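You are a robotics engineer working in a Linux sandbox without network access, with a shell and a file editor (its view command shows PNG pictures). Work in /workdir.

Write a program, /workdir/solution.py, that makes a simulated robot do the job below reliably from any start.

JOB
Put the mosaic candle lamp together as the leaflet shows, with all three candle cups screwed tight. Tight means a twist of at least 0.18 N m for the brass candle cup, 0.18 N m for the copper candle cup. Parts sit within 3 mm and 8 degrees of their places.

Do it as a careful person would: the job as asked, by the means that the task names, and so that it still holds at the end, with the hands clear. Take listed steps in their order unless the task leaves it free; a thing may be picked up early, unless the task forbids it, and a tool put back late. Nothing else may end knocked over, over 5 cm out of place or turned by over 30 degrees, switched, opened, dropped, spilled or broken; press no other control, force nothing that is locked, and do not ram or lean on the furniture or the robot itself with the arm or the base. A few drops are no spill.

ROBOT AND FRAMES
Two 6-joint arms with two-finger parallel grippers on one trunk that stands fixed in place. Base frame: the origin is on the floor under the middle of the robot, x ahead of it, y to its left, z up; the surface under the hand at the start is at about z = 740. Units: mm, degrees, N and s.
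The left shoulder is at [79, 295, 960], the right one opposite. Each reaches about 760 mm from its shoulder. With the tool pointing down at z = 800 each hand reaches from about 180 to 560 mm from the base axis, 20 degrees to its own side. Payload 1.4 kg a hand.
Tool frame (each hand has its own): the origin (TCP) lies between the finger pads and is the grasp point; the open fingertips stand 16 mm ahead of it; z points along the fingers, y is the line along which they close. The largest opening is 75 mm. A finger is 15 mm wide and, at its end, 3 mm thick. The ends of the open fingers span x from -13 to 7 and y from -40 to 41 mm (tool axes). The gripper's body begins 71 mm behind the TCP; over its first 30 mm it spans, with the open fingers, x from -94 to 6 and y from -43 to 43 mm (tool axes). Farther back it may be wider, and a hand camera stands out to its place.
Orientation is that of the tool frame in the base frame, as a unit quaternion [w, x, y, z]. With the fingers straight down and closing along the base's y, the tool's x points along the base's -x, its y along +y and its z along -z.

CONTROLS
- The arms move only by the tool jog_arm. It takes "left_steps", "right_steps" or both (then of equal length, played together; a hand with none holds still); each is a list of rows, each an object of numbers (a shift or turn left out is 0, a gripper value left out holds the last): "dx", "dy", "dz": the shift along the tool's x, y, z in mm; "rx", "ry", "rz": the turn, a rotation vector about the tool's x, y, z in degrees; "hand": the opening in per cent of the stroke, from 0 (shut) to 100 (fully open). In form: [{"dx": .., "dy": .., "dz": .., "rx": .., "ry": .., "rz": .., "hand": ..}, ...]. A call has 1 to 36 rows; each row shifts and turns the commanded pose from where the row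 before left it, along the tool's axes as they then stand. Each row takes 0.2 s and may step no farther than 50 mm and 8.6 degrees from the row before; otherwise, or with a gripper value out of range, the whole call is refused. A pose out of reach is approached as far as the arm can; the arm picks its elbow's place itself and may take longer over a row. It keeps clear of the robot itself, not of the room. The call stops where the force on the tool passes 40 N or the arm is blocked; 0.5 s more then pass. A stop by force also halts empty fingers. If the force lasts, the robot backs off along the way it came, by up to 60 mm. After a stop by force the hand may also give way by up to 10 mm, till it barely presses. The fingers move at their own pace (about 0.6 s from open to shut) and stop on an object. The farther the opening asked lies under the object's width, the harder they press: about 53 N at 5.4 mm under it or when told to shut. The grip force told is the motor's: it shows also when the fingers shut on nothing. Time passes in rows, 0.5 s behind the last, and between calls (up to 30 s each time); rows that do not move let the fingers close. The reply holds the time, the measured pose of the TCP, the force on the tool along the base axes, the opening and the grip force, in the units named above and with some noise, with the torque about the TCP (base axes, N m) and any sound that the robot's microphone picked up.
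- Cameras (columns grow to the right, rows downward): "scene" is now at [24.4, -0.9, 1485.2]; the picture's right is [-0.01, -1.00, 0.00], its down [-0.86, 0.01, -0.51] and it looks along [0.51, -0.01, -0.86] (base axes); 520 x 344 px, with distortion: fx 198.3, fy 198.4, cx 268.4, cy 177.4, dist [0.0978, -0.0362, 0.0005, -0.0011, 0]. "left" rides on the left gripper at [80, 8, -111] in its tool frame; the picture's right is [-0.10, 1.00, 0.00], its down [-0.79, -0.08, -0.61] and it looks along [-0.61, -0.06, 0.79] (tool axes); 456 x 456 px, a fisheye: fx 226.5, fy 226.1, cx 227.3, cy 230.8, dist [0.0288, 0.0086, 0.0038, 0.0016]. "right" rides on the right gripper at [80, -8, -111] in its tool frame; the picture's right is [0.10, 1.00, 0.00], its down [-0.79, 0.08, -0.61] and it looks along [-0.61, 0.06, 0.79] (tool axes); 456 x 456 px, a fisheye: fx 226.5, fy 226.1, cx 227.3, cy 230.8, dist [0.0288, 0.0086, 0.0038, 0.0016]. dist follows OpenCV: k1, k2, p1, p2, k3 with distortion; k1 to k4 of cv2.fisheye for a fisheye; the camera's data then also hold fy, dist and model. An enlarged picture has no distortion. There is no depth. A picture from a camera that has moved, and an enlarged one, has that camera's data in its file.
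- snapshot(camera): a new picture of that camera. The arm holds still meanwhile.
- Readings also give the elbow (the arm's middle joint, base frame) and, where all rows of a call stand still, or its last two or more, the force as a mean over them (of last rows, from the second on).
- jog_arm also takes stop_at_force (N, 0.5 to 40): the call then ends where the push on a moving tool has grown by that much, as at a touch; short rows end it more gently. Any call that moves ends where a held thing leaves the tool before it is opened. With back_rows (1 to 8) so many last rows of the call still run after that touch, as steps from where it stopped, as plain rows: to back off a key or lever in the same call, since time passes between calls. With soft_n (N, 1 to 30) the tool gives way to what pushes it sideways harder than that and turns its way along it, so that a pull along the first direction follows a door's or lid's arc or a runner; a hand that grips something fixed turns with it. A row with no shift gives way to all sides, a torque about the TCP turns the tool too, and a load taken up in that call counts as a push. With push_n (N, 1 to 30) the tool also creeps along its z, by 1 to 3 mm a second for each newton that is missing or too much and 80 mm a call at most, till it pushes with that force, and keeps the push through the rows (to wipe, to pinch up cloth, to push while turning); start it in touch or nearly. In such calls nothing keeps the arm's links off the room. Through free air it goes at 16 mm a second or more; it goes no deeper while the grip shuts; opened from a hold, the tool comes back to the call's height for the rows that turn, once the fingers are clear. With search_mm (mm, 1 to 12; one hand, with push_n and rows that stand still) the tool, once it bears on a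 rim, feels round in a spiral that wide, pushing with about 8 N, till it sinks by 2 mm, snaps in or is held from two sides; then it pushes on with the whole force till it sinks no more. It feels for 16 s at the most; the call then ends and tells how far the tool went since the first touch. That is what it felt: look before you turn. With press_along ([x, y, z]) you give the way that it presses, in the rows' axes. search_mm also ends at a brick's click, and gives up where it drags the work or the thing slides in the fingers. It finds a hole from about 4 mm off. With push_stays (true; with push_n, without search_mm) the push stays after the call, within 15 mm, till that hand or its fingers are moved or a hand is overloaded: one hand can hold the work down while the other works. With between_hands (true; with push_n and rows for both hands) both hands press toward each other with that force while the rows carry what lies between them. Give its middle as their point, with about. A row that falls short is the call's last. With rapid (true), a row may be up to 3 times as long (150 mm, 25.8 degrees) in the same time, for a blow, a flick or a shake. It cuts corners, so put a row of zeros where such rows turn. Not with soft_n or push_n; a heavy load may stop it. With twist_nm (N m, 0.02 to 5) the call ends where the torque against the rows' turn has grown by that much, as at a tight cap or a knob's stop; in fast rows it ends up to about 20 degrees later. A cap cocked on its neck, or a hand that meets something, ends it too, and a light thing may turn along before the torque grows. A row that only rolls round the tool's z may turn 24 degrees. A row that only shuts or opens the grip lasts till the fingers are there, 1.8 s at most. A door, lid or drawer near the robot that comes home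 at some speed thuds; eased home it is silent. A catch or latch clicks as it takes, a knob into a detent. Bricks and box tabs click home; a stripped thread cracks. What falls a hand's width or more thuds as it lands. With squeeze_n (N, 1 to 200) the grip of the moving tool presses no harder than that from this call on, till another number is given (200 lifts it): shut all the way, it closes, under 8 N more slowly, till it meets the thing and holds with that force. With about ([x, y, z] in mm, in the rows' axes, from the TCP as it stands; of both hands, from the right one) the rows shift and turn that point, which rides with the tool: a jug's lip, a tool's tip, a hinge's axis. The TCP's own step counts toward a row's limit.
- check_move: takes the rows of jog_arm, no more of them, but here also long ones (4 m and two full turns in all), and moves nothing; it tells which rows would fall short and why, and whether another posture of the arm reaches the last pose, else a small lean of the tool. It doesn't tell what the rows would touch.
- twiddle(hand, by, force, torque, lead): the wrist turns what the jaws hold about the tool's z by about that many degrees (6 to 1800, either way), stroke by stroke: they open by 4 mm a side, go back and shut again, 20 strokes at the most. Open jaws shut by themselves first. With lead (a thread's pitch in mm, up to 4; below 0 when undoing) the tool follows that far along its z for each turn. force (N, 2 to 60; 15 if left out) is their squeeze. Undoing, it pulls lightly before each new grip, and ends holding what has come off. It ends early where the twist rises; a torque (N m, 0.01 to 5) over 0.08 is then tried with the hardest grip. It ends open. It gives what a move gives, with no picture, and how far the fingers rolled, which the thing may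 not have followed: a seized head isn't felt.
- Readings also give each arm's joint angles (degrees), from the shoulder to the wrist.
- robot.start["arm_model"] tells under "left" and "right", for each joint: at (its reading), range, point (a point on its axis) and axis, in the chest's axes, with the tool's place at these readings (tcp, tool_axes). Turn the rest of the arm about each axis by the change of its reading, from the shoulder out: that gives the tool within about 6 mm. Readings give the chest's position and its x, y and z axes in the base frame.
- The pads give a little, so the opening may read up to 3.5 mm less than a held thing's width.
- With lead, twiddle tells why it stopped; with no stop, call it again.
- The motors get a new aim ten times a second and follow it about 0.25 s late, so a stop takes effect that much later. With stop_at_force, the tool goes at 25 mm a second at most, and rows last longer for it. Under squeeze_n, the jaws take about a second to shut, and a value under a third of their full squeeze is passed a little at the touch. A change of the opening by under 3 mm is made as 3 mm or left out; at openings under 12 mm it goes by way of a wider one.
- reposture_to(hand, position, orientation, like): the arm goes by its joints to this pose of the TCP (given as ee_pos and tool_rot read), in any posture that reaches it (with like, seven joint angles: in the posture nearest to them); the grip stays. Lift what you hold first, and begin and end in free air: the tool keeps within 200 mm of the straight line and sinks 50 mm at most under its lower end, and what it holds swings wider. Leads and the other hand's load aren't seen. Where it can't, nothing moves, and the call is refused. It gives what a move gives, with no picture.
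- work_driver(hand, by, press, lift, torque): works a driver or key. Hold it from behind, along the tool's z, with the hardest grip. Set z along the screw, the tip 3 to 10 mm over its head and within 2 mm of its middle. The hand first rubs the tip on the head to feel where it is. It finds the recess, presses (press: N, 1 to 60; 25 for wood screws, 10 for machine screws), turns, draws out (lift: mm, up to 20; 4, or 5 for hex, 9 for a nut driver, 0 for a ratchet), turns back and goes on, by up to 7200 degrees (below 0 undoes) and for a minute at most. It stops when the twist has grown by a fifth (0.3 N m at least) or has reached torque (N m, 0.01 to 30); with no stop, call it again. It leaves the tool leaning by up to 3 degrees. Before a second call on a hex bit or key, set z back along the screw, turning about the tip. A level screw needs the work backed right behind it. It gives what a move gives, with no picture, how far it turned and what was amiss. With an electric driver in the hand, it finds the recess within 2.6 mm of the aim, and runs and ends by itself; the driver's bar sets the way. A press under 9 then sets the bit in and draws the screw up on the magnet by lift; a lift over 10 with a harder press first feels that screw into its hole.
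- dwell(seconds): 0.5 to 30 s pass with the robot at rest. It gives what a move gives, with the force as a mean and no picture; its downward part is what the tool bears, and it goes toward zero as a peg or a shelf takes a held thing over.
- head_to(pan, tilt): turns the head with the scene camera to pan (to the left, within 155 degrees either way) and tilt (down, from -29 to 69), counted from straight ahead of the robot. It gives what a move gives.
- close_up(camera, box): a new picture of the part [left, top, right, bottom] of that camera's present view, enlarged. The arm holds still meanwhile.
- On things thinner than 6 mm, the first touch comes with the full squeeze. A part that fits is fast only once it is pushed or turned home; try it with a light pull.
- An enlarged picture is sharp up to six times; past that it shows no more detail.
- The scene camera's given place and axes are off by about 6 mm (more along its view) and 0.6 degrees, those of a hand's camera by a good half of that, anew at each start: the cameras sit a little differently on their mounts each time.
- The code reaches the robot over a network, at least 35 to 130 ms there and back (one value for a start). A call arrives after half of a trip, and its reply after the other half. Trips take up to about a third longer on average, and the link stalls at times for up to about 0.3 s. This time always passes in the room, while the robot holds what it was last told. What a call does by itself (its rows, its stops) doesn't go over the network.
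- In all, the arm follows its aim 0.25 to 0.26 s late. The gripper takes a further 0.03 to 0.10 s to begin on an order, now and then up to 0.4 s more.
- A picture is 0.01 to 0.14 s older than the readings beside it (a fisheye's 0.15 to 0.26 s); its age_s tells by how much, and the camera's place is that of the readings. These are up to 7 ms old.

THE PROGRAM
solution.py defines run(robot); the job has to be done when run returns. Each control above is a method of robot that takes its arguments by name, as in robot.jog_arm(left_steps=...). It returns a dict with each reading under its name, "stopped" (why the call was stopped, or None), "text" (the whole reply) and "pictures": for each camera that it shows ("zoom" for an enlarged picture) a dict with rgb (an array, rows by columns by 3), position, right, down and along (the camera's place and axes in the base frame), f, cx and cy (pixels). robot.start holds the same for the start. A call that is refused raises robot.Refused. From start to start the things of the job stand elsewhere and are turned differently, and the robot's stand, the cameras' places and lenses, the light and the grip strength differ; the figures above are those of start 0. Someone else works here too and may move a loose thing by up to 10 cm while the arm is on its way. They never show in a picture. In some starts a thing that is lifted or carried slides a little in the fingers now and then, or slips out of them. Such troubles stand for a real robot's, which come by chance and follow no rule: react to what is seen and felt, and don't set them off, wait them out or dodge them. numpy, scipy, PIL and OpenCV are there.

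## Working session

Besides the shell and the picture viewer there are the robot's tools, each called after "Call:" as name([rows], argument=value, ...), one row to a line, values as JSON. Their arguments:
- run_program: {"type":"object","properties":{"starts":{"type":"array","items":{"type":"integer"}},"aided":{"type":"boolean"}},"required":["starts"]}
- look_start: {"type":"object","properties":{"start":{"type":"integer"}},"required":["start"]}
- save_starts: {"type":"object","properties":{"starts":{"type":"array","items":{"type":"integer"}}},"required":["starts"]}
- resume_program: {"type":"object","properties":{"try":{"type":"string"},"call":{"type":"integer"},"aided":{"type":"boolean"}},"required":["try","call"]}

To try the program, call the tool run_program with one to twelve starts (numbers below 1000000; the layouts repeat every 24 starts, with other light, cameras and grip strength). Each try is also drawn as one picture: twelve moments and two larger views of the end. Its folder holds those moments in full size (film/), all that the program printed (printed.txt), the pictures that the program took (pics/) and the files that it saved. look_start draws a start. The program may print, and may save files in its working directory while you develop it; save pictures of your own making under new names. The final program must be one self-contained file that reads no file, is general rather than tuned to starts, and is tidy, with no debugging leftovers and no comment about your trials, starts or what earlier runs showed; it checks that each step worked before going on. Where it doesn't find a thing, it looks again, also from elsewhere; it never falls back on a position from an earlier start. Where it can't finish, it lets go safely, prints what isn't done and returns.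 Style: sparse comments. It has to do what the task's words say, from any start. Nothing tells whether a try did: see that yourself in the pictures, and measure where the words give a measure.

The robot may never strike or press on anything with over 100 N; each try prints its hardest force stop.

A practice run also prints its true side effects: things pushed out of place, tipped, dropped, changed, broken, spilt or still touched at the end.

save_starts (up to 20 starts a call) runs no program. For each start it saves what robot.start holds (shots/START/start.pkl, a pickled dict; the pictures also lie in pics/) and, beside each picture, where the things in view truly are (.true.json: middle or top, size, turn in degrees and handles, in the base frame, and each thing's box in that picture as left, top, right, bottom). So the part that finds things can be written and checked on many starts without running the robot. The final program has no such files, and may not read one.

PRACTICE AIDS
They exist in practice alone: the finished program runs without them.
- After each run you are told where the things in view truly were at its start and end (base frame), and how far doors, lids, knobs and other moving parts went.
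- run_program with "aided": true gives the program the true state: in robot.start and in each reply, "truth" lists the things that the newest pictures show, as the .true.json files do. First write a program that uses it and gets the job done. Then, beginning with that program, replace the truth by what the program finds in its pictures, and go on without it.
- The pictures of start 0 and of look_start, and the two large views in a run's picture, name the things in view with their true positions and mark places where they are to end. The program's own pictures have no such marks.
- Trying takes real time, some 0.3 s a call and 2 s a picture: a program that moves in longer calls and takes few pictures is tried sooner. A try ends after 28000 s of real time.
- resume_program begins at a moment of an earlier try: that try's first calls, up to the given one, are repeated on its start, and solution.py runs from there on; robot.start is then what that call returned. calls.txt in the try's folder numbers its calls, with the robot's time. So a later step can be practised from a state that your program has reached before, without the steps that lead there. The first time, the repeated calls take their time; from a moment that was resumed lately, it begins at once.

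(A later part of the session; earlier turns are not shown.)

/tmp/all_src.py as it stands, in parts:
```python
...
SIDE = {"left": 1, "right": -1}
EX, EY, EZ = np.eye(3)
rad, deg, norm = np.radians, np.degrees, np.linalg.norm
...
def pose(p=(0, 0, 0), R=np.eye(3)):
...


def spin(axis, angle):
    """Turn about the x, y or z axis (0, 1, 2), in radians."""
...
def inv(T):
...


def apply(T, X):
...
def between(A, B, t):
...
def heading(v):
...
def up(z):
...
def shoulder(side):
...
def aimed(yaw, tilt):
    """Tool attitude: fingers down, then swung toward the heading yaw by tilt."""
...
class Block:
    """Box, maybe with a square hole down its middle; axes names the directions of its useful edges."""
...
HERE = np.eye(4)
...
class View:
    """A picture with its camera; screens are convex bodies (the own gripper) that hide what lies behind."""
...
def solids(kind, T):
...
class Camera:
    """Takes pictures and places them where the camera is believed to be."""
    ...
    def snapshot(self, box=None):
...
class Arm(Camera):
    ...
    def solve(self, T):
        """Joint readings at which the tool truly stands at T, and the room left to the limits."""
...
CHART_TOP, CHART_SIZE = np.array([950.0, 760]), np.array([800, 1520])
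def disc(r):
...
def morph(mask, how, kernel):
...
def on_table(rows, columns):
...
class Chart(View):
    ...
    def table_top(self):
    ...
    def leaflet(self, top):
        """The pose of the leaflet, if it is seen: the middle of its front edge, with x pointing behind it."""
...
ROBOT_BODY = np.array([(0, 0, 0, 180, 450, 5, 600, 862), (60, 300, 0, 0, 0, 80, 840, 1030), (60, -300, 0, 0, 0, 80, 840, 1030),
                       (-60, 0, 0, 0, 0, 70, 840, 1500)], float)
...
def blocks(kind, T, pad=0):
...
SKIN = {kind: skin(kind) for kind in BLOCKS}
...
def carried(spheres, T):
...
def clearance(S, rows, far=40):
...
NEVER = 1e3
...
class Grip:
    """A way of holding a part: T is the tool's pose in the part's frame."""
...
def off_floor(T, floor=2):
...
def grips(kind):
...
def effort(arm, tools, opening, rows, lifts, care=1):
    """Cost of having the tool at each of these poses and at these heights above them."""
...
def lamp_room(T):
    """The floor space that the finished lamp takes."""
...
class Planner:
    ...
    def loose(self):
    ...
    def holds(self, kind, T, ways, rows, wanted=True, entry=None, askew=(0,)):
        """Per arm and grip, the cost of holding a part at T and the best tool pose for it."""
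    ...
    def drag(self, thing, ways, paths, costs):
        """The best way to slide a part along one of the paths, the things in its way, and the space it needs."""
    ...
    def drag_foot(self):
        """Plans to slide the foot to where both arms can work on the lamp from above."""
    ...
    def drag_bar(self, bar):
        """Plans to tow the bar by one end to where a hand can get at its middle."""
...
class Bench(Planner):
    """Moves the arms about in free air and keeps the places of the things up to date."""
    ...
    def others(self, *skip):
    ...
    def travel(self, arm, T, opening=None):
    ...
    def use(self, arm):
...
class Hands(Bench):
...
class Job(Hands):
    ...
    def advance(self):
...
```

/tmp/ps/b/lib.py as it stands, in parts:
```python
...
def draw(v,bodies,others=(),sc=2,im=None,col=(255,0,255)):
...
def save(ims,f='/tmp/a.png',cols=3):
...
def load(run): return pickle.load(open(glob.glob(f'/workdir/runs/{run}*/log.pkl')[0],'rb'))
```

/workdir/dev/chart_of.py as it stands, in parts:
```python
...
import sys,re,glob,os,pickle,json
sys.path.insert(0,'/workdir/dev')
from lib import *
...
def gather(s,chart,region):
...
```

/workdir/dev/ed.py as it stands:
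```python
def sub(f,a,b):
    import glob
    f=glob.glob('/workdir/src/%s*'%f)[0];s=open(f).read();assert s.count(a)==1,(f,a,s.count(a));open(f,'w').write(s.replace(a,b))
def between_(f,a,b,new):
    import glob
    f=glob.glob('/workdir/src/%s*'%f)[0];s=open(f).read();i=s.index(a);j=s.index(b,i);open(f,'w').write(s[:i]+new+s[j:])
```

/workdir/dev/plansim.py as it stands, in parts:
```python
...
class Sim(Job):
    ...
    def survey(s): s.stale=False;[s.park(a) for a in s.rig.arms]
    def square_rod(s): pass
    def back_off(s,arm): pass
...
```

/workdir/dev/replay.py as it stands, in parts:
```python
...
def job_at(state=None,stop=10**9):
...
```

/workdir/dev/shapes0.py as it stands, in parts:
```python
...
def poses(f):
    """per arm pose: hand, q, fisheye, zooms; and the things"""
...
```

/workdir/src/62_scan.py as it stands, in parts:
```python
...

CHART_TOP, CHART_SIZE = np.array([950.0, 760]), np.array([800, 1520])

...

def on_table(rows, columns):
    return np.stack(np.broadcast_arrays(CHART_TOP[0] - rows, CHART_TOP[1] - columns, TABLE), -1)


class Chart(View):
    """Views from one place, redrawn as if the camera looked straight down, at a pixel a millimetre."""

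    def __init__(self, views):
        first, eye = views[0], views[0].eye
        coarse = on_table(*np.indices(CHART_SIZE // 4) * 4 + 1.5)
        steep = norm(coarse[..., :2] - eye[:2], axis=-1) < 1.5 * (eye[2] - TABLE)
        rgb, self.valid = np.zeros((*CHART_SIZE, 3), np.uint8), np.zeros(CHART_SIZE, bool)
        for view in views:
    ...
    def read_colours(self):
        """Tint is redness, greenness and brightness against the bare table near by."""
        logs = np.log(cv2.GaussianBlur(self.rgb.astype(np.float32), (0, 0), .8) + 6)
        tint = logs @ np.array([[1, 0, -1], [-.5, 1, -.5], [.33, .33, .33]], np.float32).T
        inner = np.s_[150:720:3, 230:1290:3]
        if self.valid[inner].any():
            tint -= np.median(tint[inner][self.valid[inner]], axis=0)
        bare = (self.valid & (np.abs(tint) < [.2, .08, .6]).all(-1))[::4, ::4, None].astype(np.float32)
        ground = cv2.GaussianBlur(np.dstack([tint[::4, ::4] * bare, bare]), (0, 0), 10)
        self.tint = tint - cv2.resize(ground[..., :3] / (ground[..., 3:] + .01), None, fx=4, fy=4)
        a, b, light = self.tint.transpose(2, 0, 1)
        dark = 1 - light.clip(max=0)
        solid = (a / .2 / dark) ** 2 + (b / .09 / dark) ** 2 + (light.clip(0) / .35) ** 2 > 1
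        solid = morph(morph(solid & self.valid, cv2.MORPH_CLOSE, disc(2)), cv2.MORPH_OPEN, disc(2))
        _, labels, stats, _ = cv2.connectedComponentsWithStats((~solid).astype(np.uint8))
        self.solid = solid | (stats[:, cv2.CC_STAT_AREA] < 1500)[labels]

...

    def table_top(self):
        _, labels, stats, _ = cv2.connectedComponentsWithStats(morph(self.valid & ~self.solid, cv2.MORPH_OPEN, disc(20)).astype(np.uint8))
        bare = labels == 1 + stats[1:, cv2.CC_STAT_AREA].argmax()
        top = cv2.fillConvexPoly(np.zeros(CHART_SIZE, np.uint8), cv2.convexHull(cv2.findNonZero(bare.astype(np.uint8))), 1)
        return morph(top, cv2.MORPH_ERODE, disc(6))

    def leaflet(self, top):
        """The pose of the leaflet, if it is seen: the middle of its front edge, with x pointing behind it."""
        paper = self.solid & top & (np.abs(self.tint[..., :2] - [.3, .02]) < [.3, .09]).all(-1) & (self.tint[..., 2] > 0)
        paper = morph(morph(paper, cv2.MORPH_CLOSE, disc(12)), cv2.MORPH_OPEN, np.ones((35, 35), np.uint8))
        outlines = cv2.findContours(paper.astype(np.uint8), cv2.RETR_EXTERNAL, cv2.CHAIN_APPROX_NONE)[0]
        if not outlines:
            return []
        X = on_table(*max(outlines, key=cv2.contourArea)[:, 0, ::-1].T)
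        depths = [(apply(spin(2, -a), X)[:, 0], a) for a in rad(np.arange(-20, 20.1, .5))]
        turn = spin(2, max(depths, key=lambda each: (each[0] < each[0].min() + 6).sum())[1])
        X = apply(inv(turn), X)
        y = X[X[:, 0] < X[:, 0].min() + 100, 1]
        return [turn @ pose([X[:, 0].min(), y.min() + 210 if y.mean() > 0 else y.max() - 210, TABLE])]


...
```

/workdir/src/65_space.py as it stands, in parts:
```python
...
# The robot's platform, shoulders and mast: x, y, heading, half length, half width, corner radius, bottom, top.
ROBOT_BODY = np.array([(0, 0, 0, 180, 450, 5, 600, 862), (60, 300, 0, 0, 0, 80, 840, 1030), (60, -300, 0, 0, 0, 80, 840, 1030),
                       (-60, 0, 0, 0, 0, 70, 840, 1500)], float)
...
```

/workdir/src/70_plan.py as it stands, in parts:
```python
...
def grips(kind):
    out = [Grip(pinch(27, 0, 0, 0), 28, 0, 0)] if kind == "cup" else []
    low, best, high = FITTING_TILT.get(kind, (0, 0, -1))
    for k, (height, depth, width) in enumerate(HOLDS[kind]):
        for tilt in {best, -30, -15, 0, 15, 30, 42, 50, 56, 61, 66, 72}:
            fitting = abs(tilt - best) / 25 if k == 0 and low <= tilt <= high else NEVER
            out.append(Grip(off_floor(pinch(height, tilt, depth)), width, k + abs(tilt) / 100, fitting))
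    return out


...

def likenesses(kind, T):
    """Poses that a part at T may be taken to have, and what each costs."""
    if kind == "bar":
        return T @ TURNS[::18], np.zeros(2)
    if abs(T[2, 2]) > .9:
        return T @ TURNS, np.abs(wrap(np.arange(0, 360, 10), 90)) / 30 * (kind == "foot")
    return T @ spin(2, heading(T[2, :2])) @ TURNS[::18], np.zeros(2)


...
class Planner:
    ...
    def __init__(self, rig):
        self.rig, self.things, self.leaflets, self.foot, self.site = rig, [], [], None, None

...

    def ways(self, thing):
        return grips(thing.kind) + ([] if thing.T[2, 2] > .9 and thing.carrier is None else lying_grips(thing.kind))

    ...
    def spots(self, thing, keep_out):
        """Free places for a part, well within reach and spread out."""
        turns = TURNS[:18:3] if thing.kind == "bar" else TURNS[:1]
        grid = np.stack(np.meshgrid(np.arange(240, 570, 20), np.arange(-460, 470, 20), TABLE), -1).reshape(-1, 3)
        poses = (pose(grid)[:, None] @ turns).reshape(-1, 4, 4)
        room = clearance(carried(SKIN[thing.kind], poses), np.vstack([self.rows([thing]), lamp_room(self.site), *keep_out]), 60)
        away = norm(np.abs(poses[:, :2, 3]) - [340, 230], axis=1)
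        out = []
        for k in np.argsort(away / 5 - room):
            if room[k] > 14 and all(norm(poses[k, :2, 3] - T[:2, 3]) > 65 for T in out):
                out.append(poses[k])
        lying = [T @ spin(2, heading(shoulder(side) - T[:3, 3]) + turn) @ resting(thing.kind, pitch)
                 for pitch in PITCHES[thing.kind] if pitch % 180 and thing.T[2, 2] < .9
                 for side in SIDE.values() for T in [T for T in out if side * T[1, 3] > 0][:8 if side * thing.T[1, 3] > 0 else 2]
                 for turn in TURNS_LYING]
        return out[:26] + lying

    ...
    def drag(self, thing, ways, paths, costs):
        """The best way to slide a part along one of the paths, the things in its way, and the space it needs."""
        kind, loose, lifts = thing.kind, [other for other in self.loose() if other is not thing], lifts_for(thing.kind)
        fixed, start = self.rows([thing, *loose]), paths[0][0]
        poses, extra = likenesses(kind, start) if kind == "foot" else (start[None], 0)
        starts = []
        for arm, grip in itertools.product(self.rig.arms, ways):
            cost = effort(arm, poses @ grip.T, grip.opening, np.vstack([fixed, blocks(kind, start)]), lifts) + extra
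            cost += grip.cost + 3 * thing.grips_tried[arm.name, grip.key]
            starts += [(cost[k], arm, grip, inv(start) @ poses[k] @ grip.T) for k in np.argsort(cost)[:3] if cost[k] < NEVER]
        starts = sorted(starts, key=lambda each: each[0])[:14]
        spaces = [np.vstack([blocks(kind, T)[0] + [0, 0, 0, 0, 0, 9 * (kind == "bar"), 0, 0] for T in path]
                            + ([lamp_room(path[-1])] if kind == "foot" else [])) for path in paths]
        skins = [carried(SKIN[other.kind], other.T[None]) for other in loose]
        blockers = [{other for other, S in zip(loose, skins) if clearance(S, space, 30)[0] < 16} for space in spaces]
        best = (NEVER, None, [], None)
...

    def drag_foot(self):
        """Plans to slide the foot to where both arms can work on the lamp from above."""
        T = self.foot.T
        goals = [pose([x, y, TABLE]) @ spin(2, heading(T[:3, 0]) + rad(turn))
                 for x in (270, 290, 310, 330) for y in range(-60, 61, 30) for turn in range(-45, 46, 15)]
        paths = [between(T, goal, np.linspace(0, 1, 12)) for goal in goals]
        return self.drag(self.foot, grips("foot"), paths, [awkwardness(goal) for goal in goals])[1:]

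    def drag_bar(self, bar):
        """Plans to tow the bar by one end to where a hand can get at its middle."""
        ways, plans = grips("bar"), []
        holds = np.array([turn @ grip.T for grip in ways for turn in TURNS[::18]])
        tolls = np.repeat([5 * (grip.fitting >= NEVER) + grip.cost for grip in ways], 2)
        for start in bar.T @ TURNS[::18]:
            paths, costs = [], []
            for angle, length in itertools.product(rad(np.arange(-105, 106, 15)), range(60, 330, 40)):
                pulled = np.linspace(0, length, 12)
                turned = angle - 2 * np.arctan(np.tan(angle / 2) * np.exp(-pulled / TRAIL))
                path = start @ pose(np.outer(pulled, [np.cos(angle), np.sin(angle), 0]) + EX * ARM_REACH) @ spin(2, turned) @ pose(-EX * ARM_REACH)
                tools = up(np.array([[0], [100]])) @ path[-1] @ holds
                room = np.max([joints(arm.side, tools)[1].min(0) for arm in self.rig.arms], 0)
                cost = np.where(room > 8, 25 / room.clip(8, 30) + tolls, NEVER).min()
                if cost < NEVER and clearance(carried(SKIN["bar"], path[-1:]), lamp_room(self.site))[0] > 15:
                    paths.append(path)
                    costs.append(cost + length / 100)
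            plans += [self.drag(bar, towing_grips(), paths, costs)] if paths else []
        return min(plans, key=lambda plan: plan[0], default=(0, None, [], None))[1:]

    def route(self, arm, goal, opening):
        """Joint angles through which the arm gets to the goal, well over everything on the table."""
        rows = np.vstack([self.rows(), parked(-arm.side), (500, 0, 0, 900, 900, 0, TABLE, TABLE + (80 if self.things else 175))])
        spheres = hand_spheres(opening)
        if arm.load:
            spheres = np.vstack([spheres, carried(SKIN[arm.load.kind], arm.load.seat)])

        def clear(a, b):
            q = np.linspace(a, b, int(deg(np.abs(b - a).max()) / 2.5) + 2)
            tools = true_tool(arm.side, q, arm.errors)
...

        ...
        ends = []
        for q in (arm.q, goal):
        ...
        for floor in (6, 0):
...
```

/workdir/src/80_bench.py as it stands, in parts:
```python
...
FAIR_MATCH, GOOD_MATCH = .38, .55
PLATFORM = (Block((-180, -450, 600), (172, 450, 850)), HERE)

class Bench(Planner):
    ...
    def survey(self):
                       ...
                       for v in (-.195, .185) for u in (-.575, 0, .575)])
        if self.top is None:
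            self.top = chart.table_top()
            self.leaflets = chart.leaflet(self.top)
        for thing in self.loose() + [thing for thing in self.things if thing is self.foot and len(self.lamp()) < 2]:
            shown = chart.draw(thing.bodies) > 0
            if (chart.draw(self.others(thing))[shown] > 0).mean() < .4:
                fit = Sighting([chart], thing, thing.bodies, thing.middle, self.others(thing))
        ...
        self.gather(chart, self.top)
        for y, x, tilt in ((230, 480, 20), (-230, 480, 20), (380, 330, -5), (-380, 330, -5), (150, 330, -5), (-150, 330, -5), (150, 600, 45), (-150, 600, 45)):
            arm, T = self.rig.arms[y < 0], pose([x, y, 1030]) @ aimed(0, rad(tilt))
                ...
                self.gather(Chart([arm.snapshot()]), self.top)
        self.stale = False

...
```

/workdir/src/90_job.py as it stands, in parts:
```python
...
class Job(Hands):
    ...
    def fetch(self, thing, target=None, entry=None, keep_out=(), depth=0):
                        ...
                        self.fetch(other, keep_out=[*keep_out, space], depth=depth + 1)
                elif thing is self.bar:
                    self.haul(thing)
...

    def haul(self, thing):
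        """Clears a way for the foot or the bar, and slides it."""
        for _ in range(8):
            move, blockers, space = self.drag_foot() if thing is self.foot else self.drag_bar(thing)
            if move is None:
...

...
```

View /tmp/a.png

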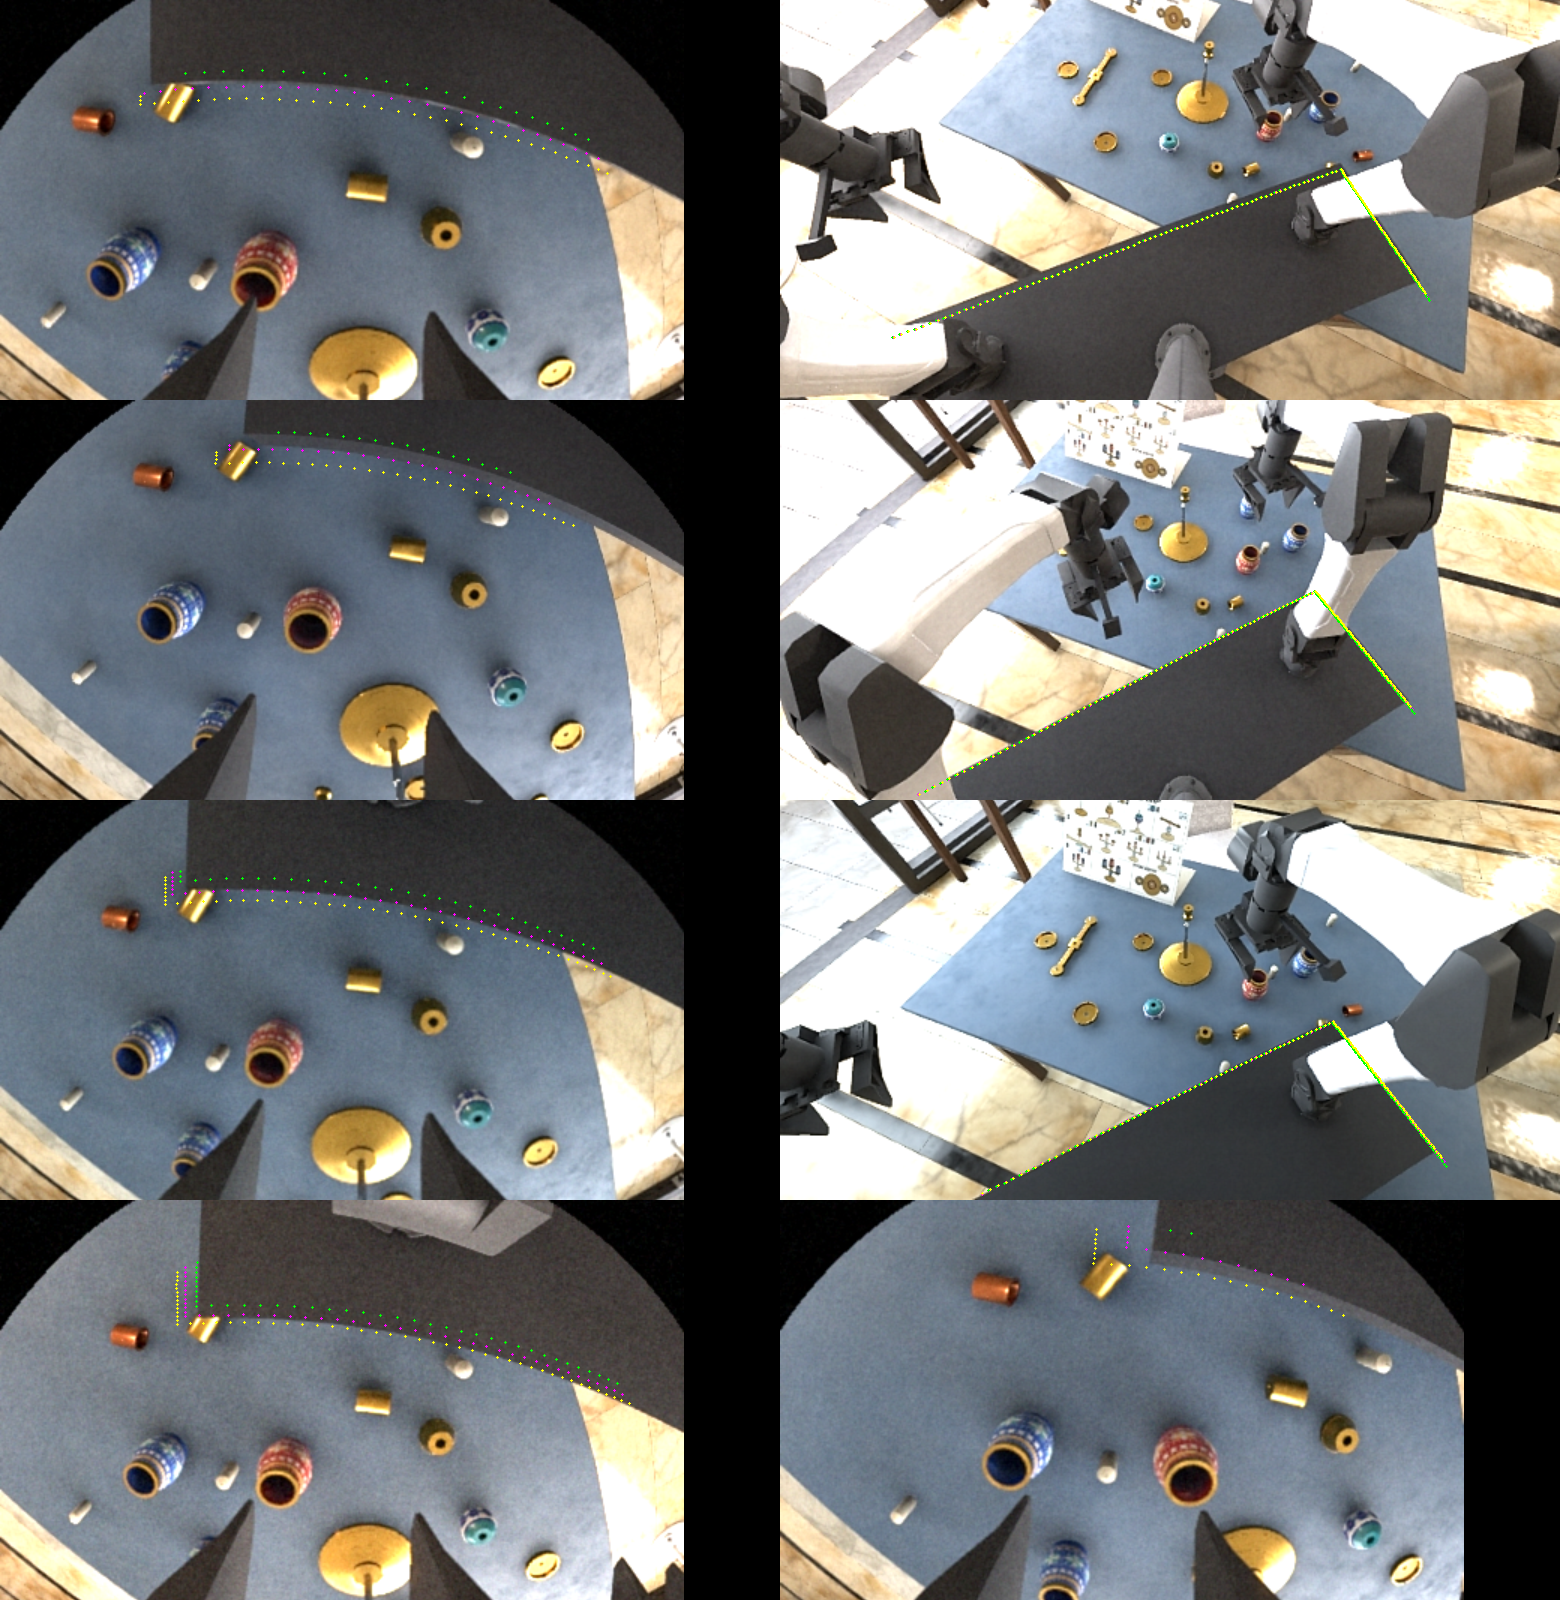

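```bash
cd /workdir && cp -r src /tmp/src_before_ctx && cat > /tmp/e.py <<'EOF'
import sys;sys.path.insert(0,'/workdir/dev')
from ed import *
sub('62','CHART_TOP, CHART_SIZE = np.array([950.0, 760]), np.array([800, 1520])','CHART_TOP, CHART_SIZE = np.array([950.0, 900]), np.array([920, 1800])')
sub('62','inner = np.s_[150:720:3, 230:1290:3]','inner = np.s_[150:720:3, 370:1430:3]')
between_('62','    def table_top(self):','    def leaflet(self, top):','''    def table_top(self):
        _, labels, stats, _ = cv2.connectedComponentsWithStats(morph(self.valid & ~self.solid, cv2.MORPH_OPEN, disc(20)).astype(np.uint8))
        bare = labels == 1 + stats[1:, cv2.CC_STAT_AREA].argmax()
        top = cv2.fillConvexPoly(np.zeros(CHART_SIZE, np.uint8), cv2.convexHull(cv2.findNonZero(bare.astype(np.uint8))), 1)
        return morph(top, cv2.MORPH_ERODE, disc(6))

''')
between_('62','        depths = [(apply(spin(2, -a)','        X = apply(inv(turn), X)','''        turn = max(spin(2, rad(np.arange(-60, 60.1, .5))), key=lambda turn: front_width(apply(inv(turn), X)))
''')
sub('62','''class Chart(View):''','''def front_width(X):
    return np.ptp(X[X[:, 0] < X[:, 0].min() + 6, 1])


class Chart(View):''')
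sub('65',"ROBOT_BODY = np.array([(0, 0, 0, 180, 450, 5, 600, 862),","ROBOT_BODY = np.array([(30, 0, 0, 130, 432, 10, 830, 872),")
sub('80',"PLATFORM = (Block((-180, -450, 600), (172, 450, 850)), HERE)","""PLATFORM = (Block((-100, -436, 845), (163, 436, 862)), HERE)
# Where the left hand looks for parts that the head does not see: x, y, z, heading, tilt.
LOOKOUTS = [(480, 230, 1030, 0, 20), (310, 330, 960, 0, 0), (310, 130, 960, 0, 0), (600, 150, 1030, 0, 45), (270, 560, 980, 50, 15)]""")
between_('80',"        if self.top is None:","        for thing in self.loose() + [","""        if self.top is None:
            self.top = chart.table_top()
            self.leaflets, self.rim = chart.leaflet(self.top), ConvexHull(on_table(*np.nonzero(self.top))[::7, :2]).equations
""")
sub('80',"if (chart.draw(self.others(thing))[shown] > 0).mean() < .4:","if shown.any() and (chart.valid & (chart.draw(self.others(thing)) == 0))[shown].mean() > .6:")
between_('80',"        for y, x, tilt in ((230, 480, 20)","        self.stale = False","""        for (x, y, z, yaw, tilt), arm in itertools.product(LOOKOUTS, self.rig.arms):
            T = pose([x, arm.side * y, z]) @ aimed(rad(arm.side * yaw), rad(tilt))
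            if self.missing and effort(arm, T[None], 60, self.rows(), [0])[0] < NEVER:
                self.use(arm)
                self.travel(arm, T)
                chart = Chart([arm.snapshot()])
                self.gather(chart, self.top | chart.table_top())
""")
sub('70',"self.rig, self.things, self.leaflets, self.foot, self.site = rig, [], [], None, None","self.rig, self.things, self.leaflets, self.foot, self.site, self.rim = rig, [], [], None, None, None")
sub('70',"""    def ways(self, thing):""","""    def inland(self, kind, poses):
        \"\"\"How far within the table's edge a part would lie at these poses.\"\"\"
        return -(apply(poses, SKIN[kind][:, :3])[..., :2] @ self.rim[:, :2].T + self.rim[:, 2]).max((-1, -2))

    def ways(self, thing):""")
sub('70',"""        away = norm(np.abs(poses[:, :2, 3]) - [340, 230], axis=1)
""","""        room[self.inland(thing.kind, poses) < 20] = 0
        away = norm(np.abs(poses[:, :2, 3]) - [340, 230], axis=1)
""")
sub('70',"""for x in (270, 290, 310, 330) for y in range(-60, 61, 30) for turn in range(-45, 46, 15)]
""","""for x in (270, 290, 310, 330) for y in range(-120, 121, 30) for turn in range(-45, 46, 15)]
        goals = sorted((goal for goal in goals if self.inland("foot", goal) > 4), key=awkwardness)[:140]
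""")
sub('70',"""                if cost < NEVER and clearance(carried(SKIN["bar"], path[-1:]), lamp_room(self.site))[0] > 15:
""","""                if cost < NEVER and min(clearance(carried(SKIN["bar"], path[-1:]), lamp_room(self.site))[0], self.inland("bar", path[-1])) > 15:
""")
sub('70',"for tilt in {best, -30, -15, 0, 15, 30, 42, 50, 56, 61, 66, 72}:","for tilt in {best, -30, -15, 0, 15, 30, 42, 48, 53, 57, 61, 66, 72}:")
sub('70','''def likenesses(kind, T):''','''def raking_grips():
    """Shut fingertips set into a pan. Rolling the hand lifts its camera off the table, so that it can reach farther."""
    return [Grip(pose([-5, 0, 0]) @ off_floor(aimed(0, rad(tilt)) @ spin(2, rad(roll)) @ up(-15)), 0, abs(roll) / 30, spare=0)
            for tilt, rolls in ((42, [0]), (50, [0]), (56, [-35, 35]), (61, [-50, 50]), (65, [-62, 62])) for roll in rolls]


def likenesses(kind, T):''')
sub('70','''        poses, extra = likenesses(kind, start) if kind == "foot" else (start[None], 0)
''','''        poses, extra = (start[None], 0) if kind == "bar" else likenesses(kind, start)
        rows = fixed if kind == "pan" else np.vstack([fixed, blocks(kind, start)])
''')
sub('70',"grip.opening, np.vstack([fixed, blocks(kind, start)]), lifts) + extra","grip.opening, rows, lifts) + extra")
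sub('70','''    def route(self, arm, goal, opening):''','''    def drag_pan(self, pan):
        """Plans to rake a pan in to where a hand can close round it."""
        rows = np.vstack([self.rows(self.loose()), lamp_room(self.site)])
        goals = [pose(apply(spin(2, heading(shoulder(side) - pan.middle) + rad(turn)), EX * length)) @ pan.T
                 for side in SIDE.values() for turn in (-20, 0, 20) for length in (60, 100, 140)]
        costs = [self.holds("pan", T, grips("pan"), rows)[0].min() + norm(T - pan.T) / 100 + NEVER * (self.inland("pan", T) < 20) for T in goals]
        return self.drag(pan, raking_grips(), [between(pan.T, T, np.linspace(0, 1, 12)) for T in goals], costs)[1:]

    def route(self, arm, goal, opening):''')
sub('90','elif thing is self.bar:','elif thing.kind in ("bar", "pan"):')
sub('90','''"""Clears a way for the foot or the bar, and slides it."""''','''"""Clears a way for the foot, the bar or a pan, and slides it."""''')
sub('90',"self.drag_foot() if thing is self.foot else self.drag_bar(thing)",'{"foot": self.drag_foot, "bar": self.drag_bar, "pan": self.drag_pan}[thing.kind](thing)')
sub('70',"def drag_foot(self):","def drag_foot(self, foot):")
sub('70',"""        T = self.foot.T
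        goals = [pose([x, y""","""        T = foot.T
        goals = [pose([x, y""")
sub('70','self.drag(self.foot, grips("foot")','self.drag(foot, grips("foot")')
EOF
python3 /tmp/e.py && python3 dev/chart_of.py 031_start23 && cp /tmp/a.png /tmp/b.png; cat > /tmp/t.py <<'EOF'
import sys;sys.path.insert(0,'/workdir/dev')
from lib import *
for run in ('031_start23','031_start5','031_start20'):
  job,_=pickle.load(open(f'/workdir/runs/{run}/state_00u0.pkl','rb'))
  for (x,y,z,yaw,tilt),arm in itertools.product(LOOKOUTS,job.rig.arms):
    T=pose([x,arm.side*y,z])@aimed(rad(arm.side*yaw),rad(tilt));print((x,y,z),arm.name,'%.0f %.1f'%(arm.solve(T)[1],effort(arm,T[None],60,ROBOT_BODY,[0])[0]),end=' | ')
  print()
EOF
python3 /tmp/t.py
```

```text
[('red shade', array([ 326., -382.])), ('brass column', array([ 638., -342.])), ('brass pan', array([448.,  31.])), ('brass pan', array([ 601., -177.])), ('brass pan', array([723.,  74.])), ('brass foot', array([ 483., -260.])), ('blue shade', array([ 328., -542.])), ('painted ball', array([ 379., -125.])), ('white candle', array([ 348., -455.])), ('blue shade', array([ 493., -498.])), ('brass bell', array([ 272., -212.])), ('brass cup', array([ 241., -293.])), ('brass bar', array([674.,   3.])), ('white candle', array([ 430., -719.])), ('copper cup', array([ 179., -571.]))] ['brass cup', 'white candle'] [(array([ 842., -478.]), np.float64(41.0))]
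end 11 End()
(480, 230, 1030) left 12 2.3 | (480, 230, 1030) right 8 3.0 | (310, 330, 960) left 16 2.0 | (310, 330, 960) right 14 2.2 | (310, 130, 960) left 14 2.1 | (310, 130, 960) right 11 2.4 | (600, 150, 1030) left 25 1.6 | (600, 150, 1030) right 17 1.9 | (270, 560, 980) left 25 1.5 | (270, 560, 980) right 23 1.6 | 
(480, 230, 1030) left 14 2.1 | (480, 230, 1030) right 15 2.1 | (310, 330, 960) left 17 1.9 | (310, 330, 960) right 17 1.9 | (310, 130, 960) left 15 2.1 | (310, 130, 960) right 16 2.0 | (600, 150, 1030) left 31 1.4 | (600, 150, 1030) right 30 1.4 | (270, 560, 980) left 26 1.5 | (270, 560, 980) right 27 1.5 | 
(480, 230, 1030) left 12 2.3 | (480, 230, 1030) right 12 2.4 | (310, 330, 960) left 16 2.0 | (310, 330, 960) right 15 2.0 | (310, 130, 960) left 14 2.2 | (310, 130, 960) right 13 2.2 | (600, 150, 1030) left 26 1.5 | (600, 150, 1030) right 26 1.5 | (270, 560, 980) left 25 1.6 | (270, 560, 980) right 25 1.6 | 
```

View /tmp/b.png

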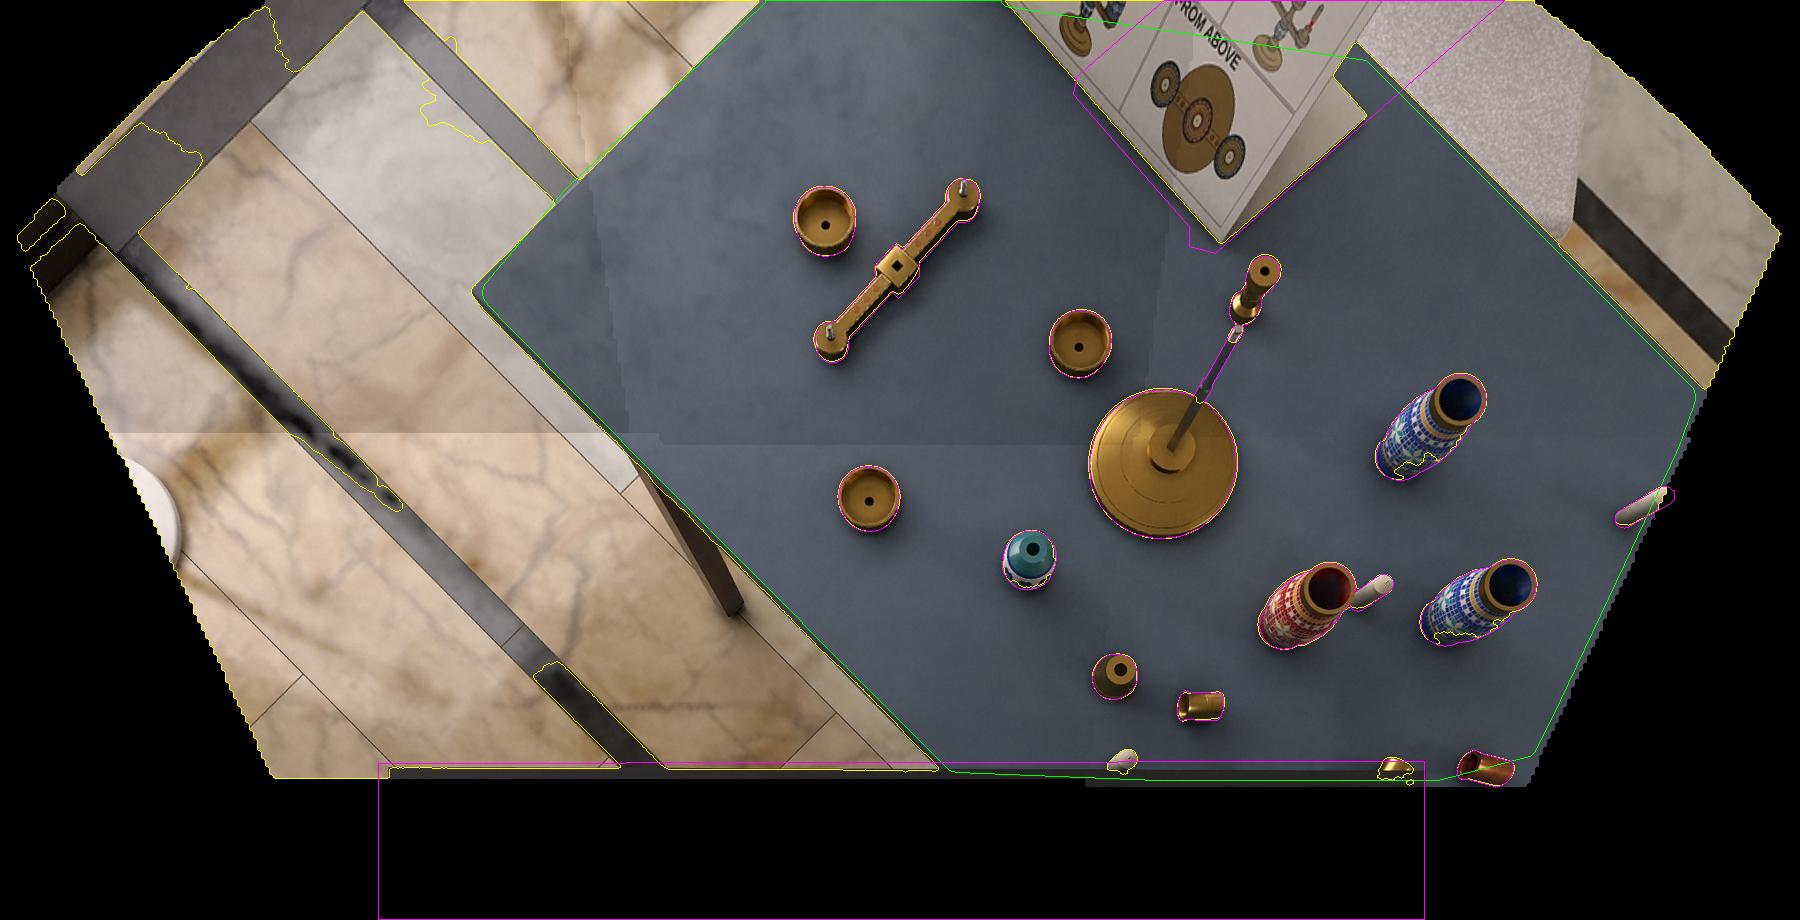

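```bash
cd /workdir && cat > dev/charts.py <<'EOF'
"""Head charts of all runs, from the saved pictures."""
import sys,json;sys.path.insert(0,'/workdir/dev')
from lib import *
def chart_of(run):
    views=[]
    for f in sorted(glob.glob(run+'/pics/*_zoom.png'))[:6]:
        d=json.load(open(f[:-3]+'json'));d={**d,'rgb':cv2.imread(f)[...,::-1].copy()};v=View(d);v.slot,v.model=None,None;views.append(v)
    return Chart(views)
EOF
cat runs/031_start23/pics/008_zoom.json; cat > /tmp/t.py <<'EOF'
import sys;sys.path.insert(0,'/workdir/dev')
from charts import *
self=chart_of('/workdir/runs/031_start23');top=self.table_top()
paper = self.solid & top & (np.abs(self.tint[..., :2] - [.3, .02]) < [.3, .09]).all(-1) & (self.tint[..., 2] > 0)
p2 = morph(morph(paper, cv2.MORPH_CLOSE, disc(12)), cv2.MORPH_OPEN, np.ones((35, 35), np.uint8))
save([np.dstack([m*255]*3).astype(np.uint8)[:300,900:1500] for m in(paper,p2)]+[self.rgb[:300,900:1500]],'/tmp/a.png',3)
print(self.tint[20:200:20,1100:1200:40])
EOF
python3 /tmp/t.py
```

```text
{"position": [26.0, 0.1, 1487.0], "right": [0.0014, -1.0, 0.0], "down": [-0.8476, -0.0012, -0.5306], "along": [0.5306, 0.0007, -0.8476], "f": 825.3, "cx": 734.7, "cy": 341.1, "age_s": 0.039}[[[ 0.26  0.01  0.76]
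  [ 0.25  0.01  0.74]
  [ 0.25  0.01  0.68]]

 [[ 0.28  0.01  0.74]
  [ 0.26  0.    0.74]
  [ 0.26  0.01  0.67]]

 [[ 0.29  0.01  0.71]
  [ 0.28  0.    0.75]
  [ 0.27  0.    0.68]]

 [[ 0.3   0.01  0.66]
  [ 0.28  0.    0.72]
  [ 0.34  0.01  0.09]]

 [[ 0.31  0.01  0.6 ]
  [ 0.29  0.    0.72]
  [ 0.93  0.11 -0.03]]

 [[-0.01  0.   -0.14]
  [ 0.3   0.    0.69]
  [ 0.93  0.14 -0.03]]

 [[-0.02  0.01 -0.04]
  [ 0.31  0.    0.63]
  [ 1.02  0.16 -0.08]]

 [[-0.   -0.01  0.03]
  [ 0.02  0.01 -0.28]
  [ 1.    0.15 -0.04]]

 [[ 0.02  0.    0.02]
  [-0.02  0.02 -0.08]
  [ 0.3   0.    0.62]]]
```

View /tmp/a.png

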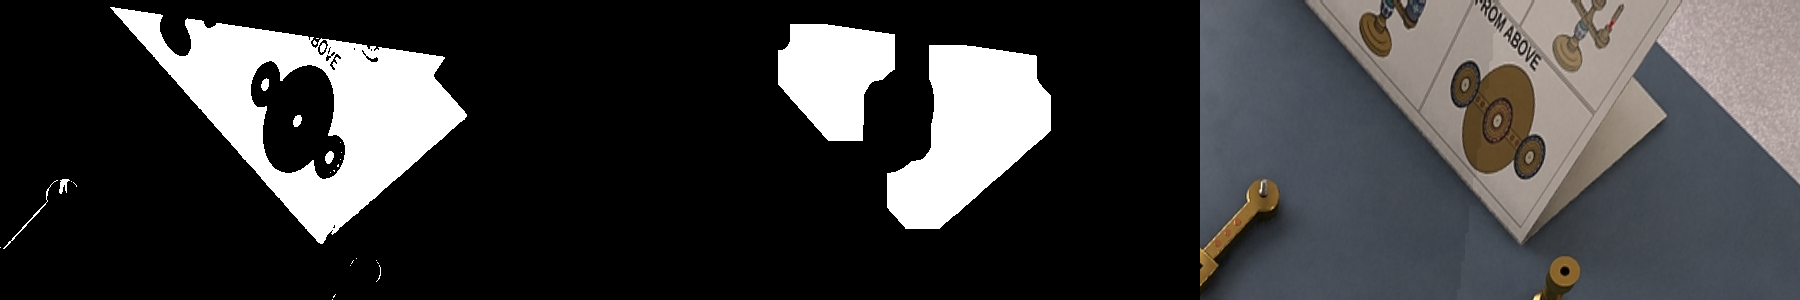

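```bash
cd /workdir && cat > /tmp/e.py <<'EOF'
import sys;sys.path.insert(0,'/workdir/dev')
from ed import *
between_('62',"        paper = morph(morph(paper, cv2.MORPH_CLOSE, disc(12))","        if not outlines:","""        paper = cv2.fillPoly(np.zeros(CHART_SIZE, np.uint8), contours(morph(paper, cv2.MORPH_CLOSE, disc(8))), 1)
        outlines = contours(morph(paper, cv2.MORPH_OPEN, disc(16)))
""")
sub('62','''def on_table(rows, columns):''','''def contours(mask):
    return cv2.findContours(mask.astype(np.uint8), cv2.RETR_EXTERNAL, cv2.CHAIN_APPROX_NONE)[0]


def on_table(rows, columns):''')
sub('62','''def front_width(X):
    return np.ptp(X[X[:, 0] < X[:, 0].min() + 6, 1])
''','''def front_width(X):
    return np.mean([np.ptp(X[X[:, 0] < X[:, 0].min() + depth, 1]) for depth in (3, 6)])
''')
EOF
python3 /tmp/e.py; cat > /tmp/t.py <<'EOF'
import sys;sys.path.insert(0,'/workdir/dev')
from charts import *
ims=[]
for run in sorted(glob.glob('/workdir/runs/02[89]_*')+glob.glob('/workdir/runs/03[01]_*')+glob.glob('/workdir/runs/027_*'),key=lambda r:int(r.split('start')[1])%24):
    c=chart_of(run);top=c.table_top();L=c.leaflet(top)
    print(run[14:],[(T[:2,3].round(),deg(heading(T[:3,0])).round(1)) for T in L])
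    im=c.rgb.copy();cv2.drawContours(im,contours(c.draw(solids('leaflet',L[0]))),-1,(255,0,255),2);cv2.drawContours(im,contours(top),-1,(0,255,0),2)
    x=int(900-L[0][1,3]);ims.append(cv2.resize(im[:420,max(0,x-330):x+400],None,fx=.36,fy=.36,interpolation=cv2.INTER_AREA))
save(ims,'/tmp/a.png',6)
EOF
python3 /tmp/t.py
```

```text
028_start0 [(array([684., 382.]), np.float64(1.5))]
027_start0 [(array([684., 382.]), np.float64(1.5))]
028_start1 [(array([708., 298.]), np.float64(-1.0))]
027_start1 [(array([708., 298.]), np.float64(-1.0))]
027_start2 [(array([692., 417.]), np.float64(-1.5))]
029_start27 [(array([706., 341.]), np.float64(-1.0))]
027_start4 [(array([690., 388.]), np.float64(-2.0))]
031_start5 [(array([728., 333.]), np.float64(-1.0))]
027_start5 [(array([728., 333.]), np.float64(-1.0))]
028_start6 [(array([677., 356.]), np.float64(-5.5))]
027_start6 [(array([677., 356.]), np.float64(-5.5))]
027_start7 [(array([690., 357.]), np.float64(-1.5))]
031_start8 [(array([719., 334.]), np.float64(1.5))]
027_start8 [(array([718., 334.]), np.float64(1.5))]
028_start9 [(array([659., 409.]), np.float64(0.0))]
029_start34 [(array([707., 381.]), np.float64(-1.0))]
028_start10 [(array([701., 377.]), np.float64(-1.0))]
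030_start58 [(array([725., 390.]), np.float64(-0.5))]
028_start11 [(array([696., 436.]), np.float64(1.0))]
028_start12 [(array([717., 343.]), np.float64(0.0))]
028_start13 [(array([636., 423.]), np.float64(-4.5))]
029_start14 [(array([703., 253.]), np.float64(-0.5))]
029_start15 [(array([703., 266.]), np.float64(1.5))]
029_start16 [(array([693., 303.]), np.float64(0.0))]
029_start17 [(array([706., 279.]), np.float64(-0.5))]
029_start18 [(array([627., 386.]), np.float64(-6.5))]
031_start42 [(array([638., 381.]), np.float64(-7.5))]
030_start42 [(array([638., 381.]), np.float64(-7.5))]
029_start19 [(array([696., 272.]), np.float64(0.0))]
030_start20 [(array([669., 350.]), np.float64(-6.5))]
031_start20 [(array([669., 350.]), np.float64(-6.5))]
030_start21 [(array([714., 385.]), np.float64(-1.0))]
031_start21 [(array([714., 385.]), np.float64(-1.0))]
031_start22 [(array([707., 373.]), np.float64(0.5))]
030_start22 [(array([707., 373.]), np.float64(0.5))]
031_start23 [(array([ 862., -181.]), np.float64(-48.5))]
030_start23 [(array([ 862., -181.]), np.float64(-48.5))]
```

View /tmp/a.png

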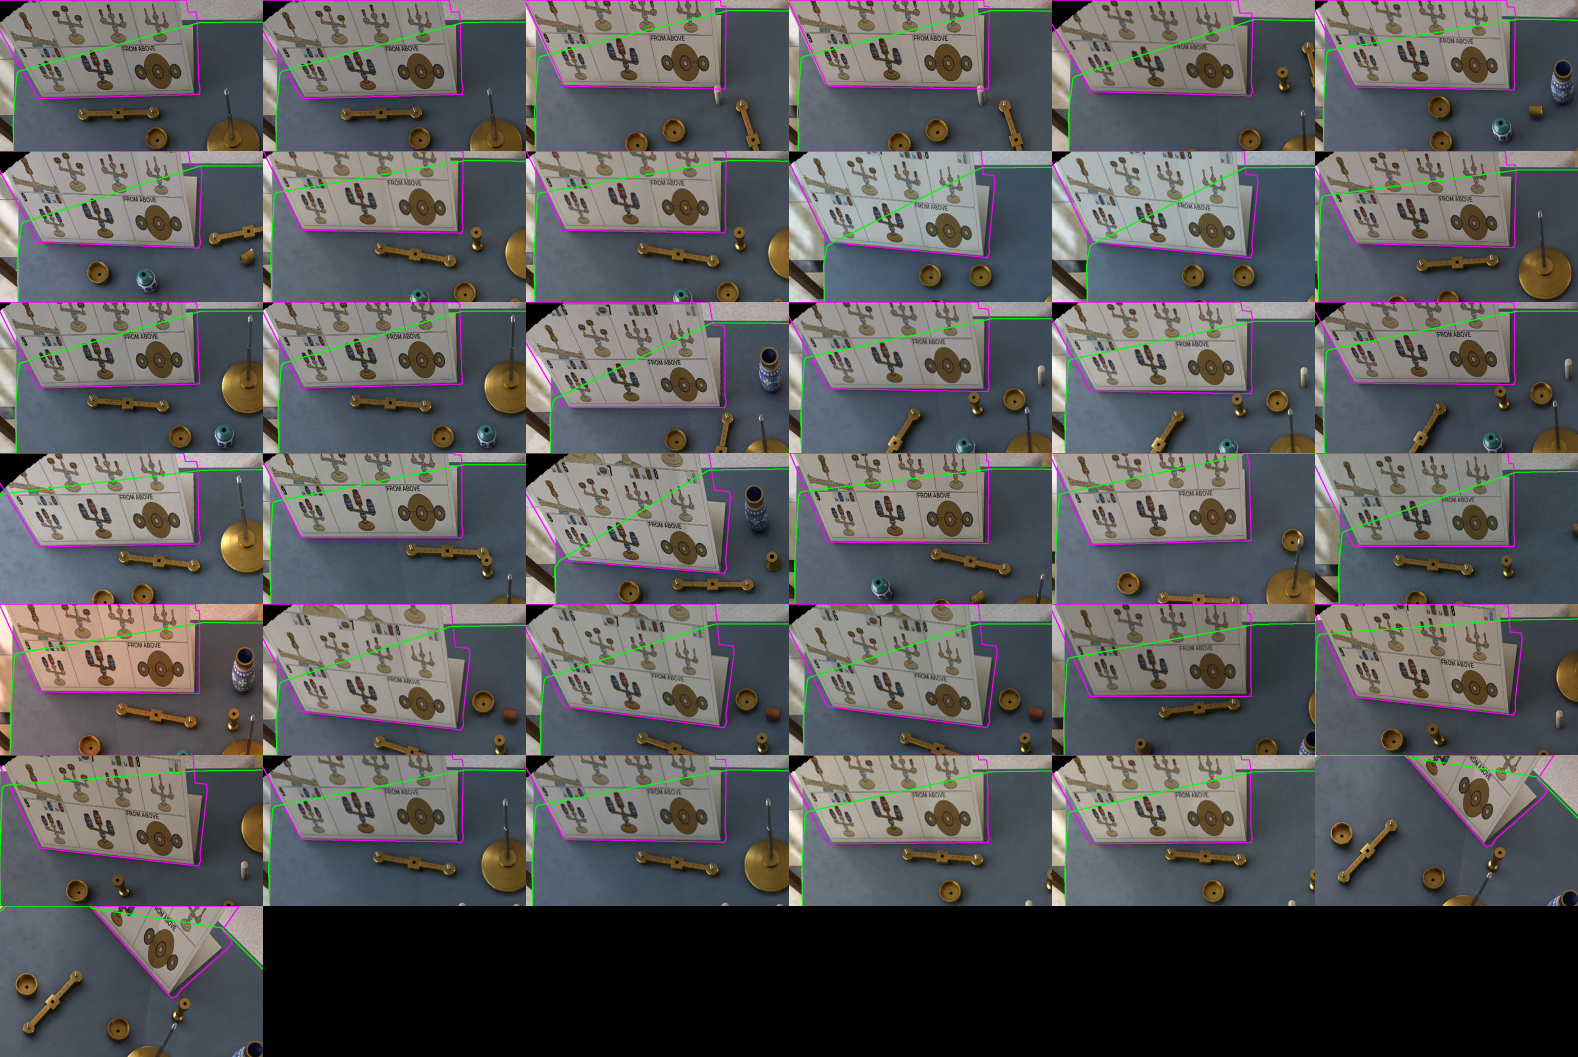

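```bash
cd /workdir && cat > dev/rod_views.py <<'EOF'
import sys
sys.path.insert(0,'/workdir/dev')
from replay import *
out=[]
p,job=job_at('00u0')
def truth():
    for n,a,r in p.log[:p.i+1][::-1]:
        f=[t for t in r.get('truth') or [] if 'foot' in t['name']]
        if f: return f[0]
group=[0]
_sq=Bench.square_rod
def sq(s): group[0]+=1;_sq(s)
Bench.square_rod=sq
_cu=Camera.close_up
def cu(s,points):
    v=_cu(s,points)
    if sys._getframe(1).f_code.co_name=='square_rod':
        out.append(dict(run=sys.argv[1],group=group[0],picture=v.picture,T=v.T,foot=job.foot.T,truth=truth(),screens=v.screens))
    return v
Camera.close_up=cu
_lg=Hands.let_go
def lg(s,arm):
    if sys._getframe(1).f_code.co_name=='slide' and arm.gap<15: out.append(dict(run=sys.argv[1],group=group[0]+1,jaws=arm.tool,gap=arm.gap,foot=job.foot.T))
    _lg(s,arm)
Hands.let_go=lg
try:
    while not job.foot.fitted:
        try: job.advance()
        except Trouble as t: pass
except BaseException as e: print('stop',repr(e))
pickle.dump(out,open('/workdir/rod/%s.pkl'%sys.argv[1],'wb'));print(sys.argv[1],len(out))
EOF
mkdir -p rod; ls -d runs/02[6789]_* | xargs -n1 basename | OMP_NUM_THREADS=1 xargs -P2 -n1 timeout 200 python3 dev/rod_views.py 2>&1 | tail -40
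```

```text
Traceback (most recent call last):
  File "/workdir/dev/rod_views.py", line 5, in <module>
    p,job=job_at('00u0')
          ~~~~~~^^^^^^^^
  File "/workdir/dev/replay.py", line 26, in job_at
    job,at=pickle.load(open(RUN+'/state_%s.pkl'%state,'rb'));p=job.rig.robot=Player(at,stop);return p,job
                       ~~~~^^^^^^^^^^^^^^^^^^^^^^^^^^^^^^^^
FileNotFoundError: [Errno 2] No such file or directory: '/workdir/runs/026_start3/state_00u0.pkl'
stop AssertionError((187, 'close_up', 'jog_arm'))
027_start1 3
stop End()
027_start0 10
027_start2 3
027_start4 5
027_start6 3
027_start5 7
027_start7 4
027_start8 5
028_start0 3
028_start10 3
028_start1 6
028_start12 3
028_start13 3
028_start11 4
028_start6 3
029_start14 4
028_start9 3
029_start16 3
029_start17 4
029_start18 3
029_start15 3
029_start27 3
029_start34 3
029_start19 3
```

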